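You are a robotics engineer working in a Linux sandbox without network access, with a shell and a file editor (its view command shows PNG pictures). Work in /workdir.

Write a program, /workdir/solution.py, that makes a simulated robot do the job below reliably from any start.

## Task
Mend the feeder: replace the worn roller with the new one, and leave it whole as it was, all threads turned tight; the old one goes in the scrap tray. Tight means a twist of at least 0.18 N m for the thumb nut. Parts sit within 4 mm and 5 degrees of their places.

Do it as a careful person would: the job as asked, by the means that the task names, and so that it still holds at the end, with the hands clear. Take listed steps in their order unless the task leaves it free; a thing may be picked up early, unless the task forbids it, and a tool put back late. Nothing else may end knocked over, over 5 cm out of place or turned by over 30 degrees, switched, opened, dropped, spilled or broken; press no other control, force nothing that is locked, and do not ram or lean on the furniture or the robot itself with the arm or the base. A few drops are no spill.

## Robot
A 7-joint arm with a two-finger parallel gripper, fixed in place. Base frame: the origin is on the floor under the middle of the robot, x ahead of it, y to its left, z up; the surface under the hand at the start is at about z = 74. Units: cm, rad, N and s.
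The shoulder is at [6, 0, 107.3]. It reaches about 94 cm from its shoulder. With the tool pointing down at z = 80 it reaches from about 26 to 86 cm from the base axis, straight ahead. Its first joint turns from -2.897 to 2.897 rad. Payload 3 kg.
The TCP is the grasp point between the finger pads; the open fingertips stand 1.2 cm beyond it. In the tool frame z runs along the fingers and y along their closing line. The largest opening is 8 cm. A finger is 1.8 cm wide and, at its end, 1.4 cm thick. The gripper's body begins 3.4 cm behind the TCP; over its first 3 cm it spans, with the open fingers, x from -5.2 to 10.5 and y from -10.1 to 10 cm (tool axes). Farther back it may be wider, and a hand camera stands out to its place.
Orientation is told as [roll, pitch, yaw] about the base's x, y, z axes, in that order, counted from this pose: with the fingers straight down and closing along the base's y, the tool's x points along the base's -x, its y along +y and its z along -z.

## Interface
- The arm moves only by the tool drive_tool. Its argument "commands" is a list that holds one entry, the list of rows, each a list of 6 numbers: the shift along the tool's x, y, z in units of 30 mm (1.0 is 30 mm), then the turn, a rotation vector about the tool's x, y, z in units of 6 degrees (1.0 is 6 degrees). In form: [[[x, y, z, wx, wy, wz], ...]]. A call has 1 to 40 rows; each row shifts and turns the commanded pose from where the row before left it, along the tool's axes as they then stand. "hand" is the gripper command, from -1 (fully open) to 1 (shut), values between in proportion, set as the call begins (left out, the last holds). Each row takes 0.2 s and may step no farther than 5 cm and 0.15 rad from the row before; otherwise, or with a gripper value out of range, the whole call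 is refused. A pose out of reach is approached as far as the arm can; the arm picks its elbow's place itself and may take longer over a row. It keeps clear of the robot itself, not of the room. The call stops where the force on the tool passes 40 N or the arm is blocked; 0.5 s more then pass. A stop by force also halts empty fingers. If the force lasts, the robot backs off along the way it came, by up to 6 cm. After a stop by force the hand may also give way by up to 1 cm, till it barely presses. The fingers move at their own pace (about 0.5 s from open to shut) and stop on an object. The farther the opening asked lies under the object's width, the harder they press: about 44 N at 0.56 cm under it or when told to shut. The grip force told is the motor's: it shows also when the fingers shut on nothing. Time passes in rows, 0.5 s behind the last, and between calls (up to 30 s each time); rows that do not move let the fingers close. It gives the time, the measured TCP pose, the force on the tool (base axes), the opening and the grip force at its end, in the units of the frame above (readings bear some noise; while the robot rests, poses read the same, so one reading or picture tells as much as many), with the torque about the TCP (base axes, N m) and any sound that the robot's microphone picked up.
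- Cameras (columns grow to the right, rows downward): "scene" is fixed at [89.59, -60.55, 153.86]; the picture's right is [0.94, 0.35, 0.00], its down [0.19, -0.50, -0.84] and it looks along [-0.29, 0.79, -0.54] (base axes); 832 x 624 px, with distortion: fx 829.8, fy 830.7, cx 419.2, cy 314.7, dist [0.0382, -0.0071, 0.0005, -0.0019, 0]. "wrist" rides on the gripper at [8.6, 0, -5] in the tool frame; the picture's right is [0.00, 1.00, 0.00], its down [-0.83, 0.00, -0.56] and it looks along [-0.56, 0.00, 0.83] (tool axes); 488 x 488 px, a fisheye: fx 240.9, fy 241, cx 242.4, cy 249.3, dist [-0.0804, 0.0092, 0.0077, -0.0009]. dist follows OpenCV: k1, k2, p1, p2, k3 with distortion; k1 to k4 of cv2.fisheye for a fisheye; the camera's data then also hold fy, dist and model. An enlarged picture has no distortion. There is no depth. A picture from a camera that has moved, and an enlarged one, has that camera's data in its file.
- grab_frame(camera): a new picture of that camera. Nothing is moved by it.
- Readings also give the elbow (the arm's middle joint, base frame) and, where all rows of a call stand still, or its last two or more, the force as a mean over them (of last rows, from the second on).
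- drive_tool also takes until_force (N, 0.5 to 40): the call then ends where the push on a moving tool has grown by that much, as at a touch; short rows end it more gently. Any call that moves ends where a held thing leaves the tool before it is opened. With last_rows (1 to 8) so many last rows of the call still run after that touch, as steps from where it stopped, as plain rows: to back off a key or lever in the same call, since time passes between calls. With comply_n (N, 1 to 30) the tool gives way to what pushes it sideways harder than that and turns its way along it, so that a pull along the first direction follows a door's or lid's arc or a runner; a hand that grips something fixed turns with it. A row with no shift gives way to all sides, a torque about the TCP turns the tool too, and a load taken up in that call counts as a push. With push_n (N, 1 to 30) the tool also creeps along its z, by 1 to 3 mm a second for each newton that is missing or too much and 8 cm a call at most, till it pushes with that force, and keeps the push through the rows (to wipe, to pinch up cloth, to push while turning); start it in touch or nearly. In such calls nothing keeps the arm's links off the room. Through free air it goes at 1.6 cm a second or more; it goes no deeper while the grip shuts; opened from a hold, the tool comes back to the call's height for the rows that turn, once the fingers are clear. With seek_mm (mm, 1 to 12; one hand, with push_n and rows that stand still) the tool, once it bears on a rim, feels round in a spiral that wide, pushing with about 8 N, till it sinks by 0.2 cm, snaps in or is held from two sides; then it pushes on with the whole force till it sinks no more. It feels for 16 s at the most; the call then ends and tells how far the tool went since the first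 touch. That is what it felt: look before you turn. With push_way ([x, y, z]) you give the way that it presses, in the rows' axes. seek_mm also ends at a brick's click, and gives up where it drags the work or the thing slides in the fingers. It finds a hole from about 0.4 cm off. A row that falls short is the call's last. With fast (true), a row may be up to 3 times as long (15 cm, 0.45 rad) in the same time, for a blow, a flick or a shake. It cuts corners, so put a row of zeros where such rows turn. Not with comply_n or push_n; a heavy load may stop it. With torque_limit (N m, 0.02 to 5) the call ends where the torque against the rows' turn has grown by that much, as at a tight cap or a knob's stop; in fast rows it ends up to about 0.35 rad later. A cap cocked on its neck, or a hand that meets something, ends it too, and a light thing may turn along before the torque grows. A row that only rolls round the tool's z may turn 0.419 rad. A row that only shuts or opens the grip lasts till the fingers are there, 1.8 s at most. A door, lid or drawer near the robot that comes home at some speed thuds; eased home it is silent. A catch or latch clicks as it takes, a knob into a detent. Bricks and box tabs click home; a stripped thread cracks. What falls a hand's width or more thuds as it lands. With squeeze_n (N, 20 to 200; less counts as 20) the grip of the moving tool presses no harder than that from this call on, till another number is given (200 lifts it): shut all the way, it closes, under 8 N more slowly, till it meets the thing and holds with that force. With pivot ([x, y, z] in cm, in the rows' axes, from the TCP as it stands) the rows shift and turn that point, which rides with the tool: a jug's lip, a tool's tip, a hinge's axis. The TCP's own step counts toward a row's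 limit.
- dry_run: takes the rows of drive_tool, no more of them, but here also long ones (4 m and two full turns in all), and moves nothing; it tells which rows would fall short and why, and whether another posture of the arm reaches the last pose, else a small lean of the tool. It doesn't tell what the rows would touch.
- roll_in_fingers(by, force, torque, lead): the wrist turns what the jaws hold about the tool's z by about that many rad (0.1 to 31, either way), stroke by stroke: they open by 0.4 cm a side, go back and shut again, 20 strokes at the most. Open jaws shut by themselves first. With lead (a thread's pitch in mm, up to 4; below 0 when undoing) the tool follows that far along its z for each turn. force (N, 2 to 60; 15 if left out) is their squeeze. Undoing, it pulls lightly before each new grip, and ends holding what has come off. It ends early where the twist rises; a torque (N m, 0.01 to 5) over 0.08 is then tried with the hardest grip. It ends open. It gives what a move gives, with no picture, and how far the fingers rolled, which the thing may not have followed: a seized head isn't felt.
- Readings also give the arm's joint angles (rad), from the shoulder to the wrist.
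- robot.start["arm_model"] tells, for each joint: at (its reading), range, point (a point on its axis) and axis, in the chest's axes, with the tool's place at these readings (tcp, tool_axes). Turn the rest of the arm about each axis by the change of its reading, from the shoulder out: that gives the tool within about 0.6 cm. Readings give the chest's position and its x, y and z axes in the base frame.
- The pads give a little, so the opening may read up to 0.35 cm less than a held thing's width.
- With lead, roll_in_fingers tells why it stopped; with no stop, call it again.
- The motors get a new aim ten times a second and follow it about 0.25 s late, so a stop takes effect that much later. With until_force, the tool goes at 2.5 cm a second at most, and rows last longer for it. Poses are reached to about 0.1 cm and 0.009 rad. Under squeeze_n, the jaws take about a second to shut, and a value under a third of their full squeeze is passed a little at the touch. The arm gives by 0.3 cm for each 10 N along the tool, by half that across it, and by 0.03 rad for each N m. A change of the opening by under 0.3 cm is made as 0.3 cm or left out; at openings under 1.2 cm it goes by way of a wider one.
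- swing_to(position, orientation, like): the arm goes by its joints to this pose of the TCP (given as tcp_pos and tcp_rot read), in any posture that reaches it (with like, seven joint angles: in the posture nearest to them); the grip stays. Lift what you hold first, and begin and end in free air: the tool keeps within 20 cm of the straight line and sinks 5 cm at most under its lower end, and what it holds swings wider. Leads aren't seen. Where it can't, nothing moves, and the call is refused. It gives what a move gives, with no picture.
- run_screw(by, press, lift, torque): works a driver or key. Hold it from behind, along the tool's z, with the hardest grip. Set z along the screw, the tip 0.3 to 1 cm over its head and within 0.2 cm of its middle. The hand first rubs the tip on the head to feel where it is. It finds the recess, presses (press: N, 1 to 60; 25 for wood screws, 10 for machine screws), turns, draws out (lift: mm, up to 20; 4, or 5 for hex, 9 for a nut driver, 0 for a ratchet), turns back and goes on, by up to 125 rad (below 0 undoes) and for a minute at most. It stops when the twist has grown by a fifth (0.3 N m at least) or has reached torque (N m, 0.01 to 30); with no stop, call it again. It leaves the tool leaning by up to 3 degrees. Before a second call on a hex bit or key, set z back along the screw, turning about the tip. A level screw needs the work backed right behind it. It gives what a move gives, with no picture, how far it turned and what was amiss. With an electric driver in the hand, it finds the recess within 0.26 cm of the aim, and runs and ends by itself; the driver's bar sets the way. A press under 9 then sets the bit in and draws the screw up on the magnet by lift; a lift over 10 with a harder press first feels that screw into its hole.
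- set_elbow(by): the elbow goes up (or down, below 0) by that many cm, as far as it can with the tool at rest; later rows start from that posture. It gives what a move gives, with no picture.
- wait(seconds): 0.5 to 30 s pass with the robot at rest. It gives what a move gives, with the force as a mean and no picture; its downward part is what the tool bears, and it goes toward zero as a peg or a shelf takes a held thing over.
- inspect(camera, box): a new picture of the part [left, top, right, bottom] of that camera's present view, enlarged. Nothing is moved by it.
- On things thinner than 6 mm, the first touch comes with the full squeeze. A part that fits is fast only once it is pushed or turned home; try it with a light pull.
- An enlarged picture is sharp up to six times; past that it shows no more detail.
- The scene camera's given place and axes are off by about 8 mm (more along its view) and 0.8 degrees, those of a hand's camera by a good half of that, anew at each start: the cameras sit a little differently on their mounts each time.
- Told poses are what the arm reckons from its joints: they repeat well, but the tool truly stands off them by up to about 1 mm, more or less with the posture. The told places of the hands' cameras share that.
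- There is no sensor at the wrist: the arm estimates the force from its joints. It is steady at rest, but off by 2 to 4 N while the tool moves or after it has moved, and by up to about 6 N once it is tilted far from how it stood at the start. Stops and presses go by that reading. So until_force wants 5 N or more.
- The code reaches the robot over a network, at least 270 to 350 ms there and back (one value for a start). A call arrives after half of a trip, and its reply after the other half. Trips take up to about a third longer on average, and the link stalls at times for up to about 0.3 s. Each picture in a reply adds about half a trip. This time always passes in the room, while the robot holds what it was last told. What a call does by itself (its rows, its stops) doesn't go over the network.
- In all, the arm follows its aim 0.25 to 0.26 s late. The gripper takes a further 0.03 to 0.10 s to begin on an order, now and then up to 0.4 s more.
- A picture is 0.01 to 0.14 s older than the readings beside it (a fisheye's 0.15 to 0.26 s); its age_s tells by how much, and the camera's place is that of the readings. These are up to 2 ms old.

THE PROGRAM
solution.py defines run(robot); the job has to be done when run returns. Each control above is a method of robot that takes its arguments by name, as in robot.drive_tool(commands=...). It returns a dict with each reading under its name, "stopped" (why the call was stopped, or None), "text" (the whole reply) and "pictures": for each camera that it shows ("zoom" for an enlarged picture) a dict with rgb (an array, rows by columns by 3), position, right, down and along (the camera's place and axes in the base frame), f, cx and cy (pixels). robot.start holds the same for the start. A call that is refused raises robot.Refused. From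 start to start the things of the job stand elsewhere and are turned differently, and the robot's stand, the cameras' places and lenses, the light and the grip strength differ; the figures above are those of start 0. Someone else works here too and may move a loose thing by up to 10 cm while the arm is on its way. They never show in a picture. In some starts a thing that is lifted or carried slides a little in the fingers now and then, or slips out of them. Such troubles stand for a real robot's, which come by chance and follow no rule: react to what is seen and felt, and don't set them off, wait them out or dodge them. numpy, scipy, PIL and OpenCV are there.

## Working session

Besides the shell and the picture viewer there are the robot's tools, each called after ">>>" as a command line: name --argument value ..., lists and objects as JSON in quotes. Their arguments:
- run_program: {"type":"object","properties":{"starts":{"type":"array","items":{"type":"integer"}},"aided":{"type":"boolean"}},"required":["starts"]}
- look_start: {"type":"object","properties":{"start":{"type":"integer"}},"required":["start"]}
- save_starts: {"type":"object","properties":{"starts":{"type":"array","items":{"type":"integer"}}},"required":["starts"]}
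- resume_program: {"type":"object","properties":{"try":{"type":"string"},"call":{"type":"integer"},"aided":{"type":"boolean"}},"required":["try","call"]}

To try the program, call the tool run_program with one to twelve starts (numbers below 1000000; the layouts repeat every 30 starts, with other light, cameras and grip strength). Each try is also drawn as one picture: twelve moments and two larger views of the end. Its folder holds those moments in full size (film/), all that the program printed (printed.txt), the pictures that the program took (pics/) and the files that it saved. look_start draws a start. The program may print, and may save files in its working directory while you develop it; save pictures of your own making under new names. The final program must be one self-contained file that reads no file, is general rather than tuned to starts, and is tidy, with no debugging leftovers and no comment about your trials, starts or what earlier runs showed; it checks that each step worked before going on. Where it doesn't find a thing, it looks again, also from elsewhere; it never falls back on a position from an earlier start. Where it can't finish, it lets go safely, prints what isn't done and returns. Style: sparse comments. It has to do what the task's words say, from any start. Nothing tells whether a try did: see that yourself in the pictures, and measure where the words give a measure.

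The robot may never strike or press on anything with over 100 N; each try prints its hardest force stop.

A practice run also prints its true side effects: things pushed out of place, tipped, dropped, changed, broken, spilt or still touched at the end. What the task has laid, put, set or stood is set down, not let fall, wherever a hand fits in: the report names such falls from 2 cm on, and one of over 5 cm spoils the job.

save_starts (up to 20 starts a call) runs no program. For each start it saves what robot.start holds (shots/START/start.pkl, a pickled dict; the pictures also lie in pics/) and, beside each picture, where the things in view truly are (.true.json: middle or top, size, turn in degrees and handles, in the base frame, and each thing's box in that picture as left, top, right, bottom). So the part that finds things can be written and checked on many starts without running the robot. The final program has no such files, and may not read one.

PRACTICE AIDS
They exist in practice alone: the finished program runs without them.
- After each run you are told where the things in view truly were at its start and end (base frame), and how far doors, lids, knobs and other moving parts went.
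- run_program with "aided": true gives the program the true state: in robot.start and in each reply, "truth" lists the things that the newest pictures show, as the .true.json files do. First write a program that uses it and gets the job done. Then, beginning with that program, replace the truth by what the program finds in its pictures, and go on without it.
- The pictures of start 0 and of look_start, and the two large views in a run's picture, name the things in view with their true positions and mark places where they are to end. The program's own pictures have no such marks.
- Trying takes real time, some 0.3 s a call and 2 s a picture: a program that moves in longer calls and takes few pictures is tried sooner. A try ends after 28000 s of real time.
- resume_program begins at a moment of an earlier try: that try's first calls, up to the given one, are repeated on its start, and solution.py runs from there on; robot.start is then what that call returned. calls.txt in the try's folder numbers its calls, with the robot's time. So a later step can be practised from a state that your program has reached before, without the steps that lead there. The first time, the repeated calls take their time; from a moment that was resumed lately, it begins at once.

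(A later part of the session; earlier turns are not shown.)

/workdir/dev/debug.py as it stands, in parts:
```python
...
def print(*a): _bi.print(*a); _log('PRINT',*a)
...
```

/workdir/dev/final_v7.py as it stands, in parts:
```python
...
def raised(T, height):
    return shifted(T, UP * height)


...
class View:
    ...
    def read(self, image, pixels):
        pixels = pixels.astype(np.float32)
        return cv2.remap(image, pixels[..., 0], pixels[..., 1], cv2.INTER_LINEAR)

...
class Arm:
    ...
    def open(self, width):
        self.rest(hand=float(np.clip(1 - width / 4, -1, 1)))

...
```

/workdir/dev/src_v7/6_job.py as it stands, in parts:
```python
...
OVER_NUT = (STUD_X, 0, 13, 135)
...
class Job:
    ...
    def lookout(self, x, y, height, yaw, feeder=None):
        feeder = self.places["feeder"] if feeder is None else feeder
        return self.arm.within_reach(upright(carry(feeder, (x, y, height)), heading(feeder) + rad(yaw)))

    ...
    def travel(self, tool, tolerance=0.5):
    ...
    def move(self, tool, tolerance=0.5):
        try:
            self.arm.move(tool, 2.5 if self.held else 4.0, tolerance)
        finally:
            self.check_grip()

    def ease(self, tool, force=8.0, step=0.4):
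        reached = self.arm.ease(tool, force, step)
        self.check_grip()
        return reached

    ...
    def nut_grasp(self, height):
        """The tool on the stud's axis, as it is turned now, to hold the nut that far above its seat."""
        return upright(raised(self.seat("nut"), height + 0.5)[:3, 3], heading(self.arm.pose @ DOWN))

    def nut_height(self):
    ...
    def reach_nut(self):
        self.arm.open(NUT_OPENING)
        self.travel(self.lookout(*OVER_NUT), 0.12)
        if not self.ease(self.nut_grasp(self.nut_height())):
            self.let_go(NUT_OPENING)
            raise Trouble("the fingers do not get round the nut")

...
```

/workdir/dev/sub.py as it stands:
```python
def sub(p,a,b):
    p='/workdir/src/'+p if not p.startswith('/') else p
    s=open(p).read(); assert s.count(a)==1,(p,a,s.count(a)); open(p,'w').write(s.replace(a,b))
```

```bash
cd /workdir && cmp solution.py dev/final_v7.py && echo "solution is v7" && ls runs | tail -14 && for s in 612 613 614 615 616 617 618 619 620 621 622 623; do echo -n "$s: "; tail -1 runs/080_start$s/calls.txt; done; sed -n '225,330p' runs/080_start619/calls.txt | tr '\n' ';' | cut -c1-3000
```

```text
solution is v7
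079_start16
079_start28
080_start612
080_start613
080_start614
080_start615
080_start616
080_start617
080_start618
080_start619
080_start620
080_start621
080_start622
080_start623
612: 283 858.1 s drive_tool
613: 325 982.1 s drive_tool
614: 330 943.0 s drive_tool
615: 390 1096.9 s drive_tool
616: 284 883.0 s drive_tool
617: 291 891.4 s drive_tool
618: 260 837.6 s drive_tool
619: 330 951.9 s drive_tool
620: 329 963.0 s drive_tool
621: 269 847.8 s drive_tool
622: 283 906.7 s drive_tool
623: 259 854.0 s drive_tool
225 625.0 s drive_tool;226 627.9 s drive_tool;227 629.7 s drive_tool;228 632.4 s drive_tool;229 632.8 s grab_frame;230 636.3 s drive_tool;231 636.6 s grab_frame;232 640.1 s drive_tool;233 640.4 s grab_frame;234 644.0 s drive_tool;235 644.3 s grab_frame;236 647.5 s drive_tool;237 647.9 s grab_frame;238 650.7 s drive_tool;239 654.2 s drive_tool;240 655.3 s drive_tool;241 655.6 s grab_frame;242 658.1 s drive_tool;243 659.4 s drive_tool;244 661.0 s drive_tool;245 664.1 s drive_tool;246 665.9 s drive_tool;247 668.6 s drive_tool;248 668.9 s grab_frame;249 672.1 s drive_tool;250 672.5 s grab_frame;251 675.9 s drive_tool;252 676.3 s grab_frame;253 679.7 s drive_tool;254 680.0 s grab_frame;255 683.3 s drive_tool;256 683.6 s grab_frame;257 686.4 s drive_tool;258 689.9 s drive_tool;259 690.9 s drive_tool;260 691.3 s grab_frame;261 693.7 s drive_tool;262 695.1 s drive_tool;263 697.0 s drive_tool;264 697.3 s grab_frame;265 699.0 s drive_tool;266 751.2 s roll_in_fingers;267 751.5 s grab_frame;268 753.2 s drive_tool;269 804.2 s roll_in_fingers;270 804.5 s grab_frame;271 806.4 s drive_tool;272 857.7 s roll_in_fingers;273 858.0 s grab_frame;274 859.7 s drive_tool;275 872.6 s roll_in_fingers;276 874.2 s drive_tool;277 876.5 s drive_tool;278 878.1 s drive_tool;279 880.0 s drive_tool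;280 881.0 s drive_tool;281 882.6 s drive_tool;282 883.7 s drive_tool;283 885.3 s drive_tool;284 886.4 s drive_tool;285 888.0 s drive_tool;286 889.0 s drive_tool;287 890.6 s drive_tool;288 891.7 s drive_tool;289 893.4 s drive_tool;290 894.5 s drive_tool;291 896.2 s drive_tool;292 897.2 s drive_tool;293 898.8 s drive_tool;294 899.9 s drive_tool;295 901.5 s drive_tool;296 902.6 s drive_tool;297 904.2 s drive_tool;298 905.3 s drive_tool;299 906.9 s drive_tool;300 908.0 s drive_tool;301 909.6 s drive_tool;302 910.6 s drive_tool;303 912.3 s drive_tool;304 913.3 s drive_tool;305 915.0 s drive_tool;306 916.0 s drive_tool;307 917.7 s drive_tool;308 918.7 s drive_tool;309 920.3 s drive_tool;310 921.4 s drive_tool;311 923.0 s drive_tool;312 924.1 s drive_tool;313 925.7 s drive_tool;314 926.8 s drive_tool;315 928.4 s drive_tool;316 929.5 s drive_tool;317 931.1 s drive_tool;318 932.1 s drive_tool;319 933.8 s drive_tool;320 934.8 s drive_tool;321 936.5 s drive_tool;322 937.5 s drive_tool;323 939.1 s drive_tool;324 940.2 s drive_tool;325 941.8 s drive_tool;326 944.1 s drive_tool;327 945.7 s drive_tool;328 948.7 s drive_tool;329 949.1 s grab_frame;330 951.9 s drive_tool;
```

View /workdir/runs/080_start619/film.png

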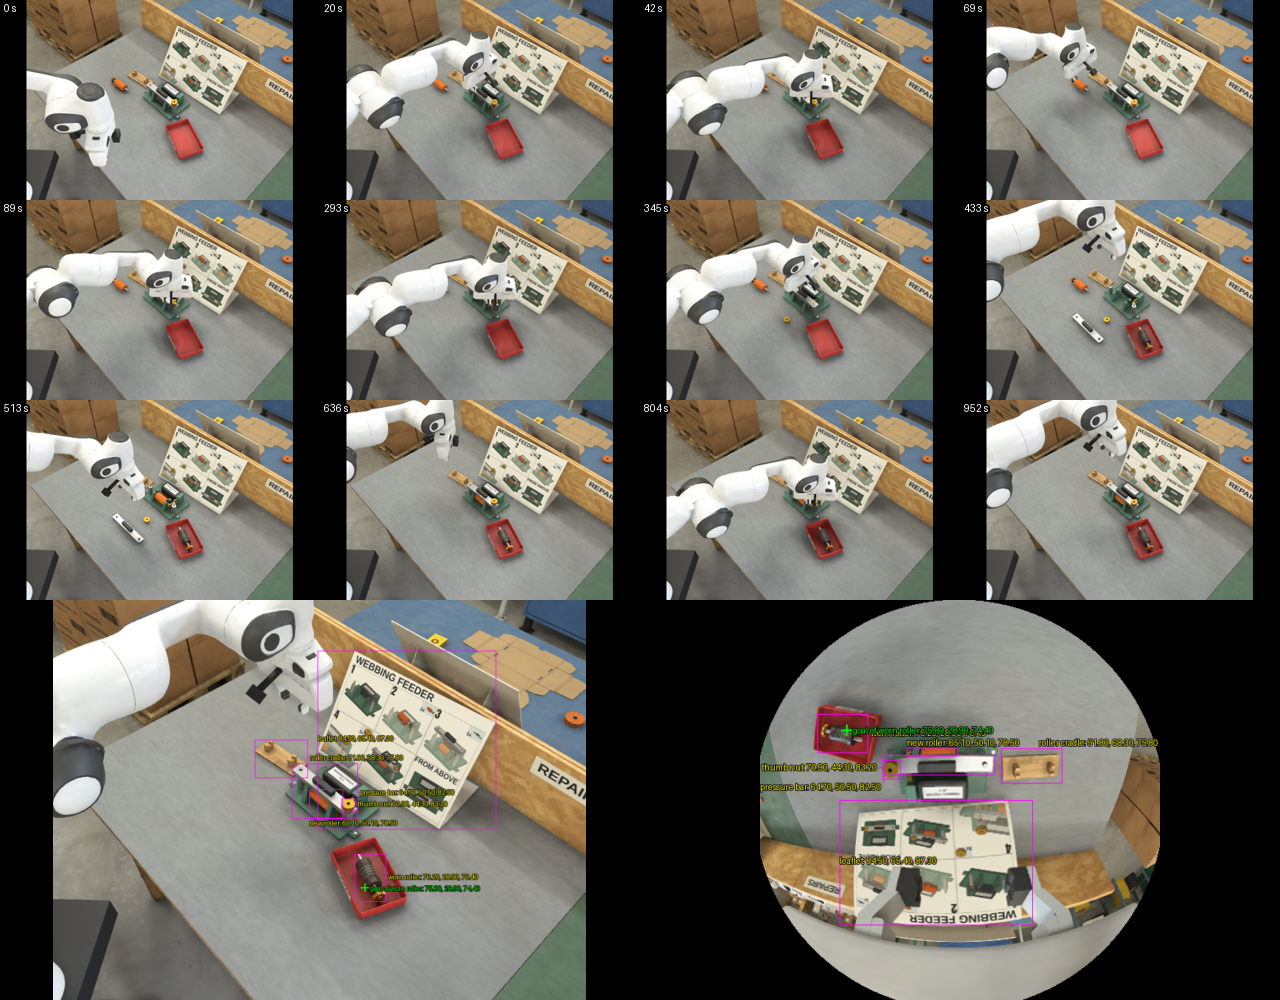

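```bash
cd /workdir && cat > solution.py <<'E'
def run(robot):
    print(robot.start["text"][:900])
    r = robot.grab_frame(camera="wrist")
    print([(t["name"], t["centre"]) for t in r["truth"] if "centre" in t and t["name"] in ("thumb nut", "pressure bar")])
    print(robot.wait(seconds=1)["text"][:400])
E
```

```text
(no output)
```

>>> resume_program --try "080_start619" --call 242 --aided true

```text
start 619: the program ran to its end; ended at 661 s after 2 calls; force stops 0; side effects: wf nut is still touched; picture: runs/081_start619/film.png
truly, at the start (base frame, cm): new roller middle [41.2, 61.9, 76.0], turned 140.0 degrees; pressure bar middle [64.7, 50.6, 82.5], turned -45.0 degrees; thumb nut middle [70.9, 44.3, 83.2], turned -45.0 degrees; worn roller middle [65.1, 50.2, 78.5], turned -45.0 degrees; scrap tray top [75.9, 28.9, 74.4], turned -67.0 degrees
truly, at the end (base frame, cm): new roller middle [65.1, 50.1, 78.5], turned -45.0 degrees; pressure bar middle [64.7, 50.5, 82.5], turned -45.0 degrees; thumb nut middle [70.9, 44.3, 83.9], turned -59.0 degrees; worn roller middle [76.2, 28.9, 76.4], turned -67.0 degrees; scrap tray top [75.8, 28.9, 74.4], turned -67.0 degrees; scrap tray middle [75.8, 28.9, 75.7], turned -67.0 degrees; leaflet middle [84.5, 65.4, 87.3], turned -39.0 degrees; roller cradle middle [51.8, 68.3, 75.8], turned -38.0 degrees
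time_s: 658.1
tcp_pos: [69.99, 43.64, 86.12]
tcp_rot: [-0.005, 0.0, 1.57]
contact_force: [-0.1, -1.1, 0.8]
moment: [0.04, -0.15, -0.01]
gripper_width: 4.77
grasp_force: 0.0
joint angles: [0.757, 1.004, -0.264, 1.079, 0.248, 1.084, -1.075]
elbow: [30.0, 19.69, 117.5]
joints allow a turn about the tool's z of: [3.316, -2.793]
chest position: [-0.02, 0.01, 107.31]
chest axes: [[1.0, 0.0, 0.0001], [0.0, 1.0, 0.0], [-0.0001, 0.0, 1.0]]
stopped in row 6: the force on the tool changed by as much as was asked; the commanded pose now lies on the row's line, as far along as the tool got
[('pressure bar', [64.7, 50.5, 82.5]), ('thumb nut', [70.9, 44.3, 83.9])]
time_s: 660.4
tcp_pos: [69.99, 43.64, 86.12]
tcp_rot: [-0.004, 0.0, 1.57]
contact_force: [-0.1, -1.1, 0.8]
mean force: [-0.13, -1.07, 0.85]
moment: [0.05, -0.15, -0.01]
gripper_width: 4.77
grasp_force: 0.0
joint angles: [0.757, 1.004, -0.264, 1.079, 0.248, 1.084, -1.075]
elbow: [30.0, 19.69, 117.5]
chest position: [-0.02, 0.01, 107.31]
chest axes: [[1.0, 0.0, 0.0001], [0.0, 1.0, 0.0], [-0.0001, 0.
```

>>> resume_program --try "080_start619" --call 243 --aided true

```text
start 619: the program ran to its end; ended at 662 s after 2 calls; force stops 0; side effects: wf nut is still touched; picture: runs/082_start619/film.png
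truly, at the start (base frame, cm): new roller middle [41.2, 61.9, 76.0], turned 140.0 degrees; pressure bar middle [64.7, 50.6, 82.5], turned -45.0 degrees; thumb nut middle [70.9, 44.3, 83.2], turned -45.0 degrees; worn roller middle [65.1, 50.2, 78.5], turned -45.0 degrees; scrap tray top [75.9, 28.9, 74.4], turned -67.0 degrees
truly, at the end (base frame, cm): new roller middle [65.1, 50.1, 78.5], turned -45.0 degrees; pressure bar middle [64.7, 50.5, 82.5], turned -45.0 degrees; thumb nut middle [70.9, 44.3, 83.9], turned -59.0 degrees; worn roller middle [76.2, 28.9, 76.4], turned -67.0 degrees; scrap tray top [75.8, 28.9, 74.4], turned -67.0 degrees; scrap tray middle [75.8, 28.9, 75.7], turned -67.0 degrees; leaflet middle [84.5, 65.4, 87.3], turned -39.0 degrees; roller cradle middle [51.8, 68.3, 75.8], turned -38.0 degrees
time_s: 659.4
tcp_pos: [70.05, 43.6, 86.12]
tcp_rot: [-0.005, 0.0, 1.57]
contact_force: [-0.4, -1.3, 1.9]
moment: [0.2, -0.13, 0.05]
gripper_width: 4.77
grasp_force: 0.3
joint angles: [0.756, 1.004, -0.262, 1.079, 0.248, 1.084, -1.075]
elbow: [30.0, 19.69, 117.5]
joints allow a turn about the tool's z of: [3.316, -2.793]
chest position: [-0.01, 0.01, 107.31]
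chest axes: [[1.0, 0.0, 0.0001], [0.0, 1.0, 0.0001], [-0.0001, -0.0001, 1.0]]
stopped in row 2: the force on the tool changed by as much as was asked; the commanded pose now lies on the row's line, as far along as the tool got
[('pressure bar', [64.7, 50.5, 82.5]), ('thumb nut', [70.9, 44.3, 83.9])]
time_s: 661.7
tcp_pos: [70.01, 43.59, 86.12]
tcp_rot: [-0.005, 0.0, 1.57]
contact_force: [0.6, -1.2, 1.9]
mean force: [0.39, -1.23, 1.96]
moment: [0.22, -0.12, 0.05]
gripper_width: 4.77
grasp_force: 0.6
joint angles: [0.757, 1.002, -0.262, 1.082, 0.246, 1.082, -1.075]
elbow: [29.89, 19.72, 117.6]
chest position: [-0.01, 0.01, 107.31]
chest axes: [[1.0, 0.0, 0.0], [0.0, 1.0, 0.0], [0.0, 0.0, 1.0]]
```

```bash
cd /workdir && cp dev/final_v7.py solution.py && echo restored
```

```text
restored
```

```bash
cd /workdir && python3 - <<'E'
exec(open('dev/sub.py').read())
sub('6_job.py','''        self.travel(self.lookout(*OVER_NUT), 0.12)
        if not self.ease(self.nut_grasp(self.nut_height())):
''','''        self.travel(self.lookout(*OVER_NUT))
        tool = self.nut_grasp(self.nut_height())
        self.move(raised(tool, 2.7), 0.12)
        if not self.ease(tool):
''')
E
./build.sh final && awk 'length>120{print FILENAME": "FNR}' solution.py; diff dev/final_v7.py solution.py; cp solution.py dev/final_v8.py; rm -rf dev/src_v8; cp -r src dev/src_v8
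```

```text
1543,1544c1543,1546
<         self.travel(self.lookout(*OVER_NUT), 0.12)
<         if not self.ease(self.nut_grasp(self.nut_height())):
---
>         self.travel(self.lookout(*OVER_NUT))
>         tool = self.nut_grasp(self.nut_height())
>         self.move(raised(tool, 2.7), 0.12)
>         if not self.ease(tool):
```

>>> run_program --starts '[649,648,624,625,626,627,628,629,640,632,641,679]'

```text
start 649: the program ran to its end; ended at 923 s after 309 calls; force stops 0; side effects: none; picture: runs/083_start649/film.png
truly, at the start (base frame, cm): new roller middle [41.2, 61.9, 76.0], turned 140.0 degrees; pressure bar middle [64.7, 50.6, 82.5], turned -45.0 degrees; thumb nut middle [70.9, 44.3, 83.2], turned -45.0 degrees; worn roller middle [65.1, 50.2, 78.5], turned -45.0 degrees; scrap tray top [75.9, 28.9, 74.4], turned -67.0 degrees
truly, at the end (base frame, cm): new roller middle [65.1, 50.2, 78.5], turned -45.0 degrees; pressure bar middle [64.6, 50.6, 82.5], turned -45.0 degrees; thumb nut middle [70.9, 44.3, 83.2], turned -90.0 degrees; worn roller middle [75.9, 28.8, 76.4], turned -67.0 degrees; scrap tray top [75.9, 28.9, 74.4], turned -67.0 degrees; roller cradle middle [51.8, 68.3, 75.8], turned -38.0 degrees; leaflet middle [84.5, 65.4, 87.3], turned -39.0 degrees
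The feeder is mended.

start 648: the program ran to its end; ended at 896 s after 316 calls; force stops 0; side effects: none; picture: runs/083_start648/film.png
truly, at the start (base frame, cm): new roller middle [37.3, 58.9, 76.0], turned -172.0 degrees; pressure bar middle [54.1, 61.2, 82.5], turned -45.0 degrees; thumb nut middle [60.3, 54.9, 83.2], turned -45.0 degrees; worn roller middle [54.4, 60.8, 78.5], turned -45.0 degrees; scrap tray top [62.6, 41.1, 74.4], turned -10.0 degrees; scrap tray middle [62.6, 41.1, 75.7], turned -10.0 degrees
truly, at the end (base frame, cm): new roller middle [54.5, 60.8, 78.5], turned -45.0 degrees; pressure bar middle [54.1, 61.2, 82.5], turned -45.0 degrees; thumb nut middle [60.3, 54.9, 83.2], turned -77.0 degrees; worn roller middle [62.5, 40.9, 76.4], turned 171.0 degrees; scrap tray top [62.6, 41.2, 74.4], turned -10.0 degrees; leaflet middle [66.8, 79.9, 87.3], turned -46.0 degrees; roller cradle middle [32.9, 75.4, 75.8], turned -54.0 degrees; scrap tray middle [62.6, 41.2, 75.7], turned -10.0 degrees
The feeder is mended.

start 624: the program ran to its end; ended at 909 s after 289 calls; force stops 0; side effects: none; picture: runs/083_start624/film.png
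truly, at the start (base frame, cm): new roller middle [55.1, 29.8, 76.0], turned -151.0 degrees; pressure bar middle [76.5, 20.0, 82.5], turned -90.0 degrees; thumb nut middle [76.5, 11.2, 83.2], turned -90.0 degrees; worn roller middle [76.5, 19.5, 78.5], turned -90.0 degrees; scrap tray top [79.9, -2.0, 74.4], turned -83.0 degrees
truly, at the end (base frame, cm): new roller middle [76.5, 19.5, 78.5], turned -90.0 degrees; pressure bar middle [76.5, 20.1, 82.5], turned -90.0 degrees; thumb nut middle [76.5, 11.2, 83.2], turned -93.0 degrees; worn roller middle [80.2, -2.0, 76.4], turned -83.0 degrees; scrap tray top [79.9, -2.0, 74.4], turned -83.0 degrees; roller cradle middle [75.6, 44.8, 75.8], turned -89.0 degrees; leaflet middle [102.1, 16.1, 87.3], turned -89.0 degrees
Trying to take the pressure bar off: the bar slipped out of the fingers.
The feeder is mended.

start 625: the program ran to its end; ended at 825 s after 255 calls; force stops 0; side effects: none; picture: runs/083_start625/film.png
truly, at the start (base frame, cm): new roller middle [64.7, 31.8, 76.5], turned 18.0 degrees; pressure bar middle [71.5, 10.0, 82.5], turned -90.0 degrees; thumb nut middle [71.5, 1.2, 83.2], turned -90.0 degrees; worn roller middle [71.5, 9.5, 78.5], turned -90.0 degrees; scrap tray top [64.2, -10.2, 74.4], turned -117.0 degrees; scrap tray middle [64.2, -10.2, 75.7], turned -117.0 degrees
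truly, at the end (base frame, cm): new roller middle [71.5, 9.4, 78.5], turned -90.0 degrees; pressure bar middle [71.5, 10.1, 82.5], turned -90.0 degrees; thumb nut middle [71.5, 1.2, 83.2], turned -109.0 degrees; worn roller middle [64.3, -10.4, 76.4], turned -117.0 degrees; scrap tray top [64.3, -10.2, 74.4], turned -117.0 degrees; roller cradle middle [69.6, 31.0, 75.8], turned -96.0 degrees; leaflet middle [93.9, 2.1, 87.3], turned -98.0 degrees; scrap tray middle [64.3, -10.2, 75.7], turned -117.0 degrees
The feeder is mended.

start 626: the program ran to its end; ended at 880 s after 285 calls; force stops 0; side effects: none; picture: runs/083_start626/film.png
truly, at the start (base frame, cm): new roller middle [9.3, 61.0, 76.0], turned 178.0 degrees; pressure bar middle [5.0, 71.5, 82.5], turned 0.0 degrees; thumb nut middle [13.8, 71.5, 83.2], turned 0.0 degrees; worn roller middle [5.5, 71.5, 78.5], turned 0.0 degrees; scrap tray top [30.6, 64.0, 74.4], turned -2.0 degrees; roller cradle middle [-21.7, 65.6, 75.8], turned 3.0 degrees
truly, at the end (base frame, cm): new roller middle [5.6, 71.5, 78.5], turned 0.0 degrees; pressure bar middle [5.0, 71.5, 82.5], turned 0.0 degrees; thumb nut middle [13.8, 71.5, 83.2], turned -41.0 degrees; worn roller middle [30.7, 64.3, 76.4], turned -1.0 degrees; scrap tray top [30.6, 64.0, 74.4], turned -2.0 degrees; leaflet middle [1.1, 94.8, 87.3], turned 2.0 degrees; roller cradle middle [-21.7, 65.6, 75.8], turned 3.0 degrees
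The feeder is mended.

start 627: the program ran to its end; ended at 864 s after 270 calls; force stops 0; side effects: none; picture: runs/083_start627/film.png
truly, at the start (base frame, cm): new roller middle [35.8, 56.7, 76.0], turned -178.0 degrees; pressure bar middle [50.6, 57.6, 82.5], turned -45.0 degrees; thumb nut middle [56.8, 51.4, 83.2], turned -45.0 degrees; worn roller middle [50.9, 57.3, 78.5], turned -45.0 degrees; scrap tray top [68.5, 43.0, 74.4], turned -36.0 degrees; scrap tray middle [68.5, 43.0, 75.7], turned -36.0 degrees
truly, at the end (base frame, cm): new roller middle [50.9, 57.3, 78.5], turned -45.0 degrees; pressure bar middle [50.6, 57.6, 82.5], turned -45.0 degrees; thumb nut middle [56.8, 51.4, 83.2], turned -65.0 degrees; worn roller middle [68.9, 43.3, 76.4], turned -37.0 degrees; scrap tray top [68.5, 43.1, 74.4], turned -36.0 degrees; leaflet middle [68.1, 74.3, 87.3], turned -45.0 degrees; roller cradle middle [30.7, 75.6, 75.8], turned -47.0 degrees
The feeder is mended.

start 628: the program ran to its end; ended at 1263 s after 446 calls; force stops 0; side effects: none; picture: runs/083_start628/film.png
truly, at the start (base frame, cm): new roller middle [88.3, 29.5, 76.0], turned -57.0 degrees; pressure bar middle [76.5, 0.0, 82.5], turned -90.0 degrees; thumb nut middle [76.5, -8.8, 83.2], turned -90.0 degrees; worn roller middle [76.5, -0.5, 78.5], turned -90.0 degrees; scrap tray top [71.1, -25.0, 74.4], turned -119.0 degrees
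truly, at the end (base frame, cm): new roller middle [76.5, -0.5, 78.5], turned -90.0 degrees; pressure bar middle [76.6, 0.1, 82.5], turned -90.0 degrees; thumb nut middle [76.5, -8.8, 83.2], turned -126.0 degrees; worn roller middle [71.2, -25.1, 76.4], turned -119.0 degrees; scrap tray top [71.1, -25.0, 74.4], turned -119.0 degrees; leaflet middle [99.1, -2.3, 87.3], turned -90.0 degrees; roller cradle middle [73.8, 22.9, 75.8], turned -126.0 degrees
Trying to put the pressure bar back: the bar slipped out of the fingers.
Trying to put the pressure bar back: the bar slipped out of the fingers.
The feeder is mended.

start 629: the program ran to its end; ended at 956 s after 302 calls; force stops 0; side effects: none; picture: runs/083_start629/film.png
truly, at the start (base frame, cm): new roller middle [34.6, 67.6, 76.0], turned 96.0 degrees; pressure bar middle [57.6, 57.6, 82.5], turned -45.0 degrees; thumb nut middle [63.9, 51.4, 83.2], turned -45.0 degrees; worn roller middle [58.0, 57.3, 78.5], turned -45.0 degrees; scrap tray top [68.8, 37.5, 74.4], turned -60.0 degrees
truly, at the end (base frame, cm): new roller middle [58.0, 57.3, 78.5], turned -45.0 degrees; pressure bar middle [57.6, 57.7, 82.5], turned -45.0 degrees; thumb nut middle [63.9, 51.4, 83.2], turned -12.0 degrees; worn roller middle [68.9, 37.6, 76.4], turned -60.0 degrees; scrap tray top [68.8, 37.6, 74.4], turned -60.0 degrees; leaflet middle [68.0, 78.9, 87.3], turned -48.0 degrees; roller cradle middle [44.4, 79.1, 75.8], turned -52.0 degrees; scrap tray middle [68.8, 37.6, 75.7], turned -60.0 degrees
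Trying to take the thumb nut off: the nut slipped out of the fingers.
The feeder is mended.

start 640: the program ran to its end; ended at 1129 s after 389 calls; force stops 1, the hardest at 40 N; side effects: none; picture: runs/083_start640/film.png
truly, at the start (base frame, cm): new roller middle [88.0, 24.8, 76.0], turned -85.0 degrees; pressure bar middle [71.5, -5.0, 82.5], turned -90.0 degrees; thumb nut middle [71.5, -13.8, 83.2], turned -90.0 degrees; worn roller middle [71.5, -5.5, 78.5], turned -90.0 degrees; scrap tray top [76.0, -31.7, 74.4], turned -78.0 degrees
truly, at the end (base frame, cm): new roller middle [71.5, -5.5, 78.5], turned -90.0 degrees; pressure bar middle [71.5, -5.0, 82.5], turned -90.0 degrees; thumb nut middle [71.5, -13.8, 83.2], turned -154.0 degrees; worn roller middle [76.2, -31.7, 76.4], turned -78.0 degrees; scrap tray top [76.0, -31.7, 74.4], turned -78.0 degrees; roller cradle middle [62.9, 11.4, 75.8], turned -100.0 degrees; leaflet middle [97.3, -5.8, 87.3], turned -88.0 degrees
Trying to take the thumb nut off: the nut is caught.
Trying to fit the new roller: the new roller slipped out of the fingers.
Trying to fit the new roller: the new roller slipped out of the fingers.
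The feeder is mended.

start 632: the program ran to its end; ended at 807 s after 247 calls; force stops 0; side effects: none; picture: runs/083_start632/film.png
truly, at the start (base frame, cm): new roller middle [38.4, 47.4, 76.0], turned -26.0 degrees; pressure bar middle [57.6, 50.6, 82.5], turned -45.0 degrees; thumb nut middle [63.9, 44.3, 83.2], turned -45.0 degrees; worn roller middle [58.0, 50.2, 78.5], turned -45.0 degrees; scrap tray top [75.5, 38.1, 74.4], turned -29.0 degrees
truly, at the end (base frame, cm): new roller middle [58.0, 50.2, 78.5], turned -45.0 degrees; pressure bar middle [57.6, 50.6, 82.5], turned -45.0 degrees; thumb nut middle [63.9, 44.3, 83.2], turned -84.0 degrees; worn roller middle [75.5, 38.1, 76.4], turned -29.0 degrees; scrap tray top [75.5, 38.1, 74.4], turned -29.0 degrees; roller cradle middle [43.9, 70.4, 75.8], turned -54.0 degrees; leaflet middle [82.5, 60.3, 87.3], turned -43.0 degrees
The feeder is mended.

start 641: the program ran to its end; ended at 833 s after 254 calls; force stops 0; side effects: none; picture: runs/083_start641/film.png
truly, at the start (base frame, cm): new roller middle [8.7, 55.4, 76.0], turned 137.0 degrees; pressure bar middle [10.0, 71.5, 82.5], turned 0.0 degrees; thumb nut middle [18.8, 71.5, 83.2], turned 0.0 degrees; worn roller middle [10.5, 71.5, 78.5], turned 0.0 degrees; scrap tray top [35.7, 63.8, 74.4], turned -9.0 degrees
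truly, at the end (base frame, cm): new roller middle [10.4, 71.5, 78.5], turned 0.0 degrees; pressure bar middle [10.0, 71.5, 82.5], turned 0.0 degrees; thumb nut middle [18.8, 71.5, 83.2], turned -41.0 degrees; worn roller middle [35.8, 63.9, 76.4], turned -9.0 degrees; scrap tray top [35.8, 63.8, 74.4], turned -9.0 degrees; roller cradle middle [-8.9, 63.2, 75.8], turned -24.0 degrees; leaflet middle [14.0, 93.5, 87.3], turned 4.0 degrees
The feeder is mended.

start 679: the program ran to its end; ended at 962 s after 296 calls; force stops 0; side effects: none; picture: runs/083_start679/film.png
truly, at the start (base frame, cm): new roller middle [41.2, 61.9, 76.0], turned 140.0 degrees; pressure bar middle [64.7, 50.6, 82.5], turned -45.0 degrees; thumb nut middle [70.9, 44.3, 83.2], turned -45.0 degrees; worn roller middle [65.1, 50.2, 78.5], turned -45.0 degrees; scrap tray top [75.9, 28.9, 74.4], turned -67.0 degrees
truly, at the end (base frame, cm): new roller middle [65.0, 50.2, 78.5], turned -45.0 degrees; pressure bar middle [64.7, 50.6, 82.5], turned -45.0 degrees; thumb nut middle [70.9, 44.3, 83.2], turned -91.0 degrees; worn roller middle [76.0, 28.8, 76.4], turned -67.0 degrees; scrap tray top [75.9, 28.9, 74.4], turned -67.0 degrees; roller cradle middle [51.8, 68.3, 75.8], turned -38.0 degrees; leaflet middle [84.5, 65.4, 87.3], turned -39.0 degrees
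Trying to take the pressure bar off: the bar slipped out of the fingers.
The feeder is mended.
```

```bash
cd /workdir && cmp solution.py dev/final_v8.py && echo same && wc -l solution.py dev/tight_test2.py && tail -n 40 dev/tight_test2.py | cut -c1-160 && ls runs | tail -n 15
```

```text
same
  1691 solution.py
  1646 dev/tight_test2.py
  3337 total
        ("take the pressure bar off", lambda: job.take_off("bar")),
        ("lay the worn roller in the scrap tray", job.scrap),
        ("fit the new roller", lambda: job.refit("new roller")),
        ("put the pressure bar back", lambda: job.refit("bar")),
        ("screw the thumb nut on tight", job.screw_on),
    ]
    setbacks = 0
    while steps and setbacks < 6:
        text, step = steps[0]
        try:
            if step != job.survey:
                job.prepare()
            step()
            steps, setbacks = steps[1:], 0
        except Exception as trouble:
            print(f"Trying to {text}: {trouble}.")
            setbacks += 1
    try:
        job.withdraw()
    except Exception as trouble:
        print(f"Withdrawing: {trouble}.")
    print("Not done: " + "; ".join(text for text, _ in steps) + "." if steps else "The feeder is mended.")


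def run(robot):
    class R:
        start=dict(robot.drive_tool(commands=[[[0.0]*6]]),**{"chest position":[0,0,107.3],"arm_model":{"point":[[6,0,0]]}})
        def __getattr__(s,n): return getattr(robot,n)
    a=Arm(R())
    def nut():
        t=[t for t in robot.grab_frame(camera='wrist')['truth'] if t['name']=='thumb nut' and 'centre' in t]
        return t[0]
    n=nut(); print('end',n['yaw'],n['centre'])
    T=upright(np.array(n['centre'])+UP*0.5, heading(a.pose@DOWN)+rad(50))
    a.open(NUT_OPENING); a.move(raised(T,6),3,0.1); a.ease(T)
    for tq in (0.18,0.2,0.3,0.45):
        r=robot.roll_in_fingers(by=1.0,lead=1.25,force=40,torque=tq); a.note(r); a.aim=a.pose
        print(tq,r['stopped'],[l for l in r['text'].splitlines() if 'rolled' in l],nut()['yaw'])
        a.open(NUT_OPENING); a.move(T,3,0.1)
    a.move(raised(T,6))
080_start623
081_start619
082_start619
083_start624
083_start625
083_start626
083_start627
083_start628
083_start629
083_start632
083_start640
083_start641
083_start648
083_start649
083_start679
```

View /workdir/runs/083_start640/film.png

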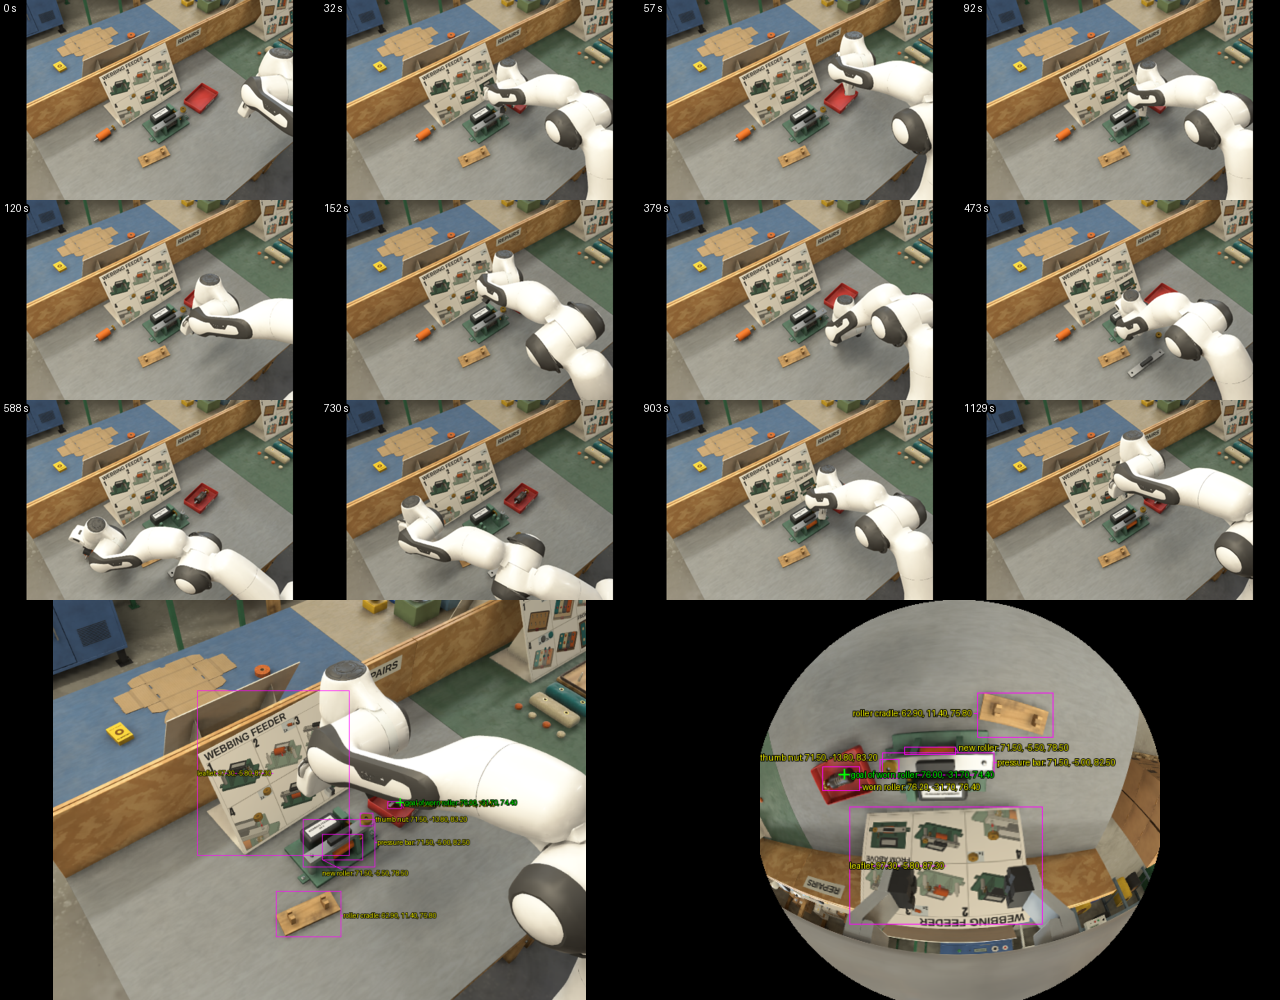

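```bash
cd /workdir && cat runs/083_start640/printed.txt | cut -c1-250 | head -40; echo ----; grep -n -i -E "stop|force" runs/083_start640/calls.txt | cut -c1-220 | head -30; echo ---; head -5 runs/083_start640/calls.txt | cut -c1-250; ls runs/083_start640; cp dev/tight_test2.py solution.py
```

```text
Trying to take the thumb nut off: the nut is caught.
Trying to fit the new roller: the new roller slipped out of the fingers.
Trying to fit the new roller: the new roller slipped out of the fingers.
The feeder is mended.
----
---
1 1.5 s drive_tool
2 1.9 s grab_frame
3 6.5 s drive_tool
4 6.8 s grab_frame
5 10.0 s drive_tool
calls.txt
film
film.png
pics
printed.txt
solution.py
```

>>> resume_program --try "083_start640" --call 389 --aided true

```text
start 640: the program ran to its end; ended at 1204 s after 23 calls; force stops 1, the hardest at 40 N; side effects: none; picture: runs/084_start640/film.png
truly, at the start (base frame, cm): new roller middle [88.0, 24.8, 76.0], turned -85.0 degrees; pressure bar middle [71.5, -5.0, 82.5], turned -90.0 degrees; thumb nut middle [71.5, -13.8, 83.2], turned -90.0 degrees; worn roller middle [71.5, -5.5, 78.5], turned -90.0 degrees; scrap tray top [76.0, -31.7, 74.4], turned -78.0 degrees
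truly, at the end (base frame, cm): new roller middle [71.5, -5.5, 78.5], turned -90.0 degrees; pressure bar middle [71.5, -5.0, 82.5], turned -90.0 degrees; thumb nut middle [71.5, -13.8, 83.2], turned -155.0 degrees; worn roller middle [76.2, -31.7, 76.4], turned -78.0 degrees; scrap tray top [76.0, -31.7, 74.4], turned -78.0 degrees; scrap tray middle [76.0, -31.7, 75.7], turned -78.0 degrees; leaflet middle [97.3, -5.8, 87.3], turned -88.0 degrees; roller cradle middle [62.9, 11.4, 75.8], turned -100.0 degrees
end -154.0 [71.5, -13.8, 83.2]
0.18 the twist at the wrist rose to the torque asked for ['fingers rolled: 0.017'] -155.0
0.2 the twist at the wrist rose to the torque asked for ['fingers rolled: 0.017'] -150.0
0.3 the twist at the wrist rose to the torque asked for ['fingers rolled: 0.035'] -153.0
0.45 the twist at the wrist rose to the torque asked for ['fingers rolled: 0.017'] -155.0
```

>>> resume_program --try "083_start629" --call 302 --aided true

```text
start 629: the program ran to its end; ended at 1030 s after 23 calls; force stops 0; side effects: none; picture: runs/085_start629/film.png
truly, at the start (base frame, cm): new roller middle [34.6, 67.6, 76.0], turned 96.0 degrees; pressure bar middle [57.6, 57.6, 82.5], turned -45.0 degrees; thumb nut middle [63.9, 51.4, 83.2], turned -45.0 degrees; worn roller middle [58.0, 57.3, 78.5], turned -45.0 degrees; scrap tray top [68.8, 37.5, 74.4], turned -60.0 degrees
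truly, at the end (base frame, cm): new roller middle [58.0, 57.3, 78.5], turned -45.0 degrees; pressure bar middle [57.6, 57.7, 82.5], turned -45.0 degrees; thumb nut middle [63.9, 51.4, 83.2], turned -19.0 degrees; worn roller middle [68.9, 37.6, 76.4], turned -60.0 degrees; scrap tray top [68.8, 37.6, 74.4], turned -60.0 degrees; scrap tray middle [68.8, 37.6, 75.7], turned -60.0 degrees; leaflet middle [68.0, 78.9, 87.3], turned -48.0 degrees; roller cradle middle [44.4, 79.1, 75.8], turned -52.0 degrees
end -12.0 [63.9, 51.4, 83.2]
0.18 the twist at the wrist rose to the torque asked for ['fingers rolled: 0.0'] -12.0
0.2 the twist at the wrist rose to the torque asked for ['fingers rolled: 0.017'] -11.0
0.3 the twist at the wrist rose to the torque asked for ['fingers rolled: 0.0'] -14.0
0.45 the twist at the wrist rose to the torque asked for ['fingers rolled: 0.017'] -19.0
```

>>> resume_program --try "083_start628" --call 446 --aided true

```text
start 628: the program ran to its end; ended at 1335 s after 23 calls; force stops 0; side effects: none; picture: runs/086_start628/film.png
truly, at the start (base frame, cm): new roller middle [88.3, 29.5, 76.0], turned -57.0 degrees; pressure bar middle [76.5, 0.0, 82.5], turned -90.0 degrees; thumb nut middle [76.5, -8.8, 83.2], turned -90.0 degrees; worn roller middle [76.5, -0.5, 78.5], turned -90.0 degrees; scrap tray top [71.1, -25.0, 74.4], turned -119.0 degrees
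truly, at the end (base frame, cm): new roller middle [76.5, -0.5, 78.5], turned -90.0 degrees; pressure bar middle [76.6, 0.1, 82.5], turned -90.0 degrees; thumb nut middle [76.5, -8.8, 83.2], turned -125.0 degrees; worn roller middle [71.2, -25.1, 76.4], turned -119.0 degrees; scrap tray top [71.1, -25.0, 74.4], turned -119.0 degrees; scrap tray middle [71.1, -25.0, 75.7], turned -119.0 degrees; leaflet middle [99.1, -2.3, 87.3], turned -90.0 degrees; roller cradle middle [73.8, 22.9, 75.8], turned -126.0 degrees
end -126.0 [76.5, -8.8, 83.2]
0.18 the twist at the wrist rose to the torque asked for ['fingers rolled: 0.017'] -126.0
0.2 the twist at the wrist rose to the torque asked for ['fingers rolled: 0.035'] -118.0
0.3 the twist at the wrist rose to the torque asked for ['fingers rolled: 0.035'] -120.0
0.45 the twist at the wrist rose to the torque asked for ['fingers rolled: 0.035'] -125.0
```

>>> resume_program --try "083_start632" --call 247 --aided true

```text
start 632: the program ran to its end; ended at 881 s after 24 calls; force stops 0; side effects: none; picture: runs/087_start632/film.png
truly, at the start (base frame, cm): new roller middle [38.4, 47.4, 76.0], turned -26.0 degrees; pressure bar middle [57.6, 50.6, 82.5], turned -45.0 degrees; thumb nut middle [63.9, 44.3, 83.2], turned -45.0 degrees; worn roller middle [58.0, 50.2, 78.5], turned -45.0 degrees; scrap tray top [75.5, 38.1, 74.4], turned -29.0 degrees
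truly, at the end (base frame, cm): new roller middle [58.0, 50.2, 78.5], turned -45.0 degrees; pressure bar middle [57.6, 50.6, 82.5], turned -45.0 degrees; thumb nut middle [63.9, 44.3, 83.2], turned -87.0 degrees; worn roller middle [75.5, 38.1, 76.4], turned -29.0 degrees; scrap tray top [75.5, 38.1, 74.4], turned -29.0 degrees; scrap tray middle [75.5, 38.1, 75.7], turned -29.0 degrees; leaflet middle [82.5, 60.3, 87.3], turned -43.0 degrees; roller cradle middle [43.9, 70.4, 75.8], turned -54.0 degrees
end -84.0 [63.9, 44.3, 83.2]
0.18 the twist at the wrist rose to the torque asked for ['fingers rolled: 0.0'] -76.0
0.2 the twist at the wrist rose to the torque asked for ['fingers rolled: 0.035'] -75.0
0.3 the twist at the wrist rose to the torque asked for ['fingers rolled: 0.017'] -80.0
0.45 the twist at the wrist rose to the torque asked for ['fingers rolled: 0.017'] -87.0
```

```bash
cd /workdir && cp dev/final_v8.py solution.py && cmp solution.py dev/final_v8.py && cmp solution.py runs/083_start640/solution.py && echo restored && grep -n -B25 -A8 "the nut is caught" solution.py | cut -c1-140; sed -n 1,140p runs/083_start640/calls.txt | awk '{printf "%s:%s:%s  ", $1,$2,$4} END {print ""}'
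```

```text
restored
1:1.5:drive_tool  2:1.9:grab_frame  3:6.5:drive_tool  4:6.8:grab_frame  5:10.0:drive_tool  6:10.4:grab_frame  7:13.8:drive_tool  8:14.2:grab_frame  9:20.3:drive_tool  10:20.7:grab_frame  11:24.4:drive_tool  12:24.8:grab_frame  13:31.9:drive_tool  14:32.3:grab_frame  15:37.2:drive_tool  16:37.6:grab_frame  17:42.4:drive_tool  18:45.5:drive_tool  19:45.8:grab_frame  20:49.1:drive_tool  21:49.5:grab_frame  22:53.2:drive_tool  23:53.6:grab_frame  24:57.3:drive_tool  25:57.7:grab_frame  26:61.0:drive_tool  27:61.4:grab_frame  28:66.3:drive_tool  29:66.7:grab_frame  30:70.8:drive_tool  31:71.1:grab_frame  32:74.7:drive_tool  33:75.0:grab_frame  34:78.6:drive_tool  35:78.9:grab_frame  36:86.0:drive_tool  37:91.8:drive_tool  38:92.2:grab_frame  39:93.9:drive_tool  40:96.2:drive_tool  41:96.6:grab_frame  42:98.4:drive_tool  43:99.6:roll_in_fingers  44:101.3:drive_tool  45:102.3:drive_tool  46:104.2:drive_tool  47:107.3:drive_tool  48:109.2:drive_tool  49:112.3:drive_tool  50:112.7:grab_frame  51:116.0:drive_tool  52:116.3:grab_frame  53:120.1:drive_tool  54:120.4:grab_frame  55:124.1:drive_tool  56:124.5:grab_frame  57:127.8:drive_tool  58:128.2:grab_frame  59:132.1:drive_tool  60:132.5:grab_frame  61:135.9:drive_tool  62:136.4:grab_frame  63:139.9:drive_tool  64:140.3:grab_frame  65:143.8:drive_tool  66:144.1:grab_frame  67:152.0:drive_tool  68:156.7:drive_tool  69:157.1:grab_frame  70:158.7:drive_tool  71:161.0:drive_tool  72:161.4:grab_frame  73:163.1:drive_tool  74:226.7:roll_in_fingers  75:227.1:grab_frame  76:228.7:drive_tool  77:293.0:roll_in_fingers  78:293.4:grab_frame  79:295.1:drive_tool  80:360.4:roll_in_fingers  81:360.8:grab_frame  82:362.5:drive_tool  83:364.4:drive_tool  84:366.3:drive_tool  85:367.6:drive_tool  86:368.0:grab_frame  87:370.3:drive_tool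  88:372.0:drive_tool  89:372.4:grab_frame  90:373.8:drive_tool  91:376.1:drive_tool  92:377.5:drive_tool  93:379.4:drive_tool  94:382.4:drive_tool  95:382.8:grab_frame  96:385.1:drive_tool  97:387.8:drive_tool  98:388.2:grab_frame  99:391.5:drive_tool  100:391.9:grab_frame  101:395.6:drive_tool  102:396.0:grab_frame  103:399.9:drive_tool  104:400.2:grab_frame  105:403.5:drive_tool  106:403.9:grab_frame  107:408.9:drive_tool  108:411.2:drive_tool  109:412.9:drive_tool  110:414.0:drive_tool  111:417.5:drive_tool  112:419.4:drive_tool  113:421.9:drive_tool  114:422.2:grab_frame  115:424.7:drive_tool  116:426.8:drive_tool  117:427.1:grab_frame  118:428.5:drive_tool  119:431.1:drive_tool  120:432.4:drive_tool  121:434.3:drive_tool  122:437.1:drive_tool  123:437.5:grab_frame  124:440.0:drive_tool  125:443.5:drive_tool  126:443.9:grab_frame  127:447.2:drive_tool  128:447.6:grab_frame  129:451.3:drive_tool  130:451.7:grab_frame  131:455.4:drive_tool  132:455.8:grab_frame  133:459.1:drive_tool  134:459.5:grab_frame  135:464.1:drive_tool  136:466.6:drive_tool  137:468.3:drive_tool  138:469.4:drive_tool  139:472.9:drive_tool  140:474.8:drive_tool  
```

```bash
cd /workdir && grep -n "is caught" solution.py; grep -n "def unscrew" -A62 solution.py | cut -c1-140
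```

```text
1450:            raise Trouble(f"the {name} is caught")
1550:    def unscrew(self):
1551-        self.reach_nut()
1552-        for _ in range(10):
1553-            height = self.nut_height()
1554-            self.move(self.nut_grasp(height), 0.15)
1555-            if height > THREAD - 0.15:
1556-                self.arm.shut()
1557-                if self.arm.ease(raised(self.arm.pose, 0.8), 10, 0.2):
1558-                    return self.lift("nut", GRASPS["nut"][0])
1559-                self.arm.open(NUT_OPENING)
1560-                self.move(self.nut_grasp(height), 0.15)
1561-            self.arm.roll(-np.clip((THREAD - height) / PITCH, 0.5, 2))
1562-            if self.arm.width < NUT_OPENING - 1:
1563-                return self.lift("nut", GRASPS["nut"][0])
1564-        self.let_go(NUT_OPENING)
1565-        raise Trouble("the nut does not come off")
1566-
1567-    def tighten(self):
1568-        """Turn the nut on in small steps with the hardest grip; returns the twist that it has borne."""
1569-        self.arm.open(NUT_OPENING)
1570-        self.move(upright(self.nut_grasp(0)[:3, 3], heading(self.places["feeder"]) + rad(150)), 0.1)
1571-        self.arm.rest()
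1572-        slack = self.arm.twist
1573-        self.arm.shut()
1574-        for _ in range(40):
1575-            self.arm.go(self.arm.aim @ pose(turn=UP * 0.03))
1576-            self.arm.rest()
1577-            if self.arm.twist - slack > TIGHT + 0.05:
1578-                break
1579-        strained = self.arm.twist
1580-        self.arm.open(NUT_OPENING)
1581-        return strained - self.arm.twist
1582-
1583-    # ---- the steps
1584-
1585-    def prepare(self):
1586-        """Take stock, and clear the feeder of what has fallen on it."""
1587-        if not self.held:
1588-            self.take_stock()
1589-            for name in ("bar", "nut"):
1590-                if name in self.places and not self.in_seat(name) and self.on_feeder(name) and self.plan(name):
1591-                    self.pick(name)
1592-                    self.park()
1593-
1594-    def take_off(self, name):
1595-        self.need(name)
1596-        if self.in_seat(name):
1597-            self.unscrew() if name == "nut" else self.pick(name)
1598-        if self.held:
1599-            self.park()
1600-
1601-    def scrap(self):
1602-        name = "worn roller"
1603-        if not self.in_tray(name):
1604-            goals = [(norm((x, y)) / 2, self.places["tray"] @ pose((x, y, 2.4), UP * yaw) @ pose((-0.5, 0, 0)))
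1605-                     for x in (0, -1, 1) for y in (0, -1, 1) for yaw in (0, np.pi)]
1606-            self.set_down(self.fetch(name, goals, 4))
1607-            self.find("tray")
1608-        if not self.in_tray(name):
1609-            raise Trouble("the worn roller is not in the tray")
1610-
1611-    def refit(self, name, height=0.0):
1612-        """Lower a part onto its seat, or that far above it, and let it go."""
```

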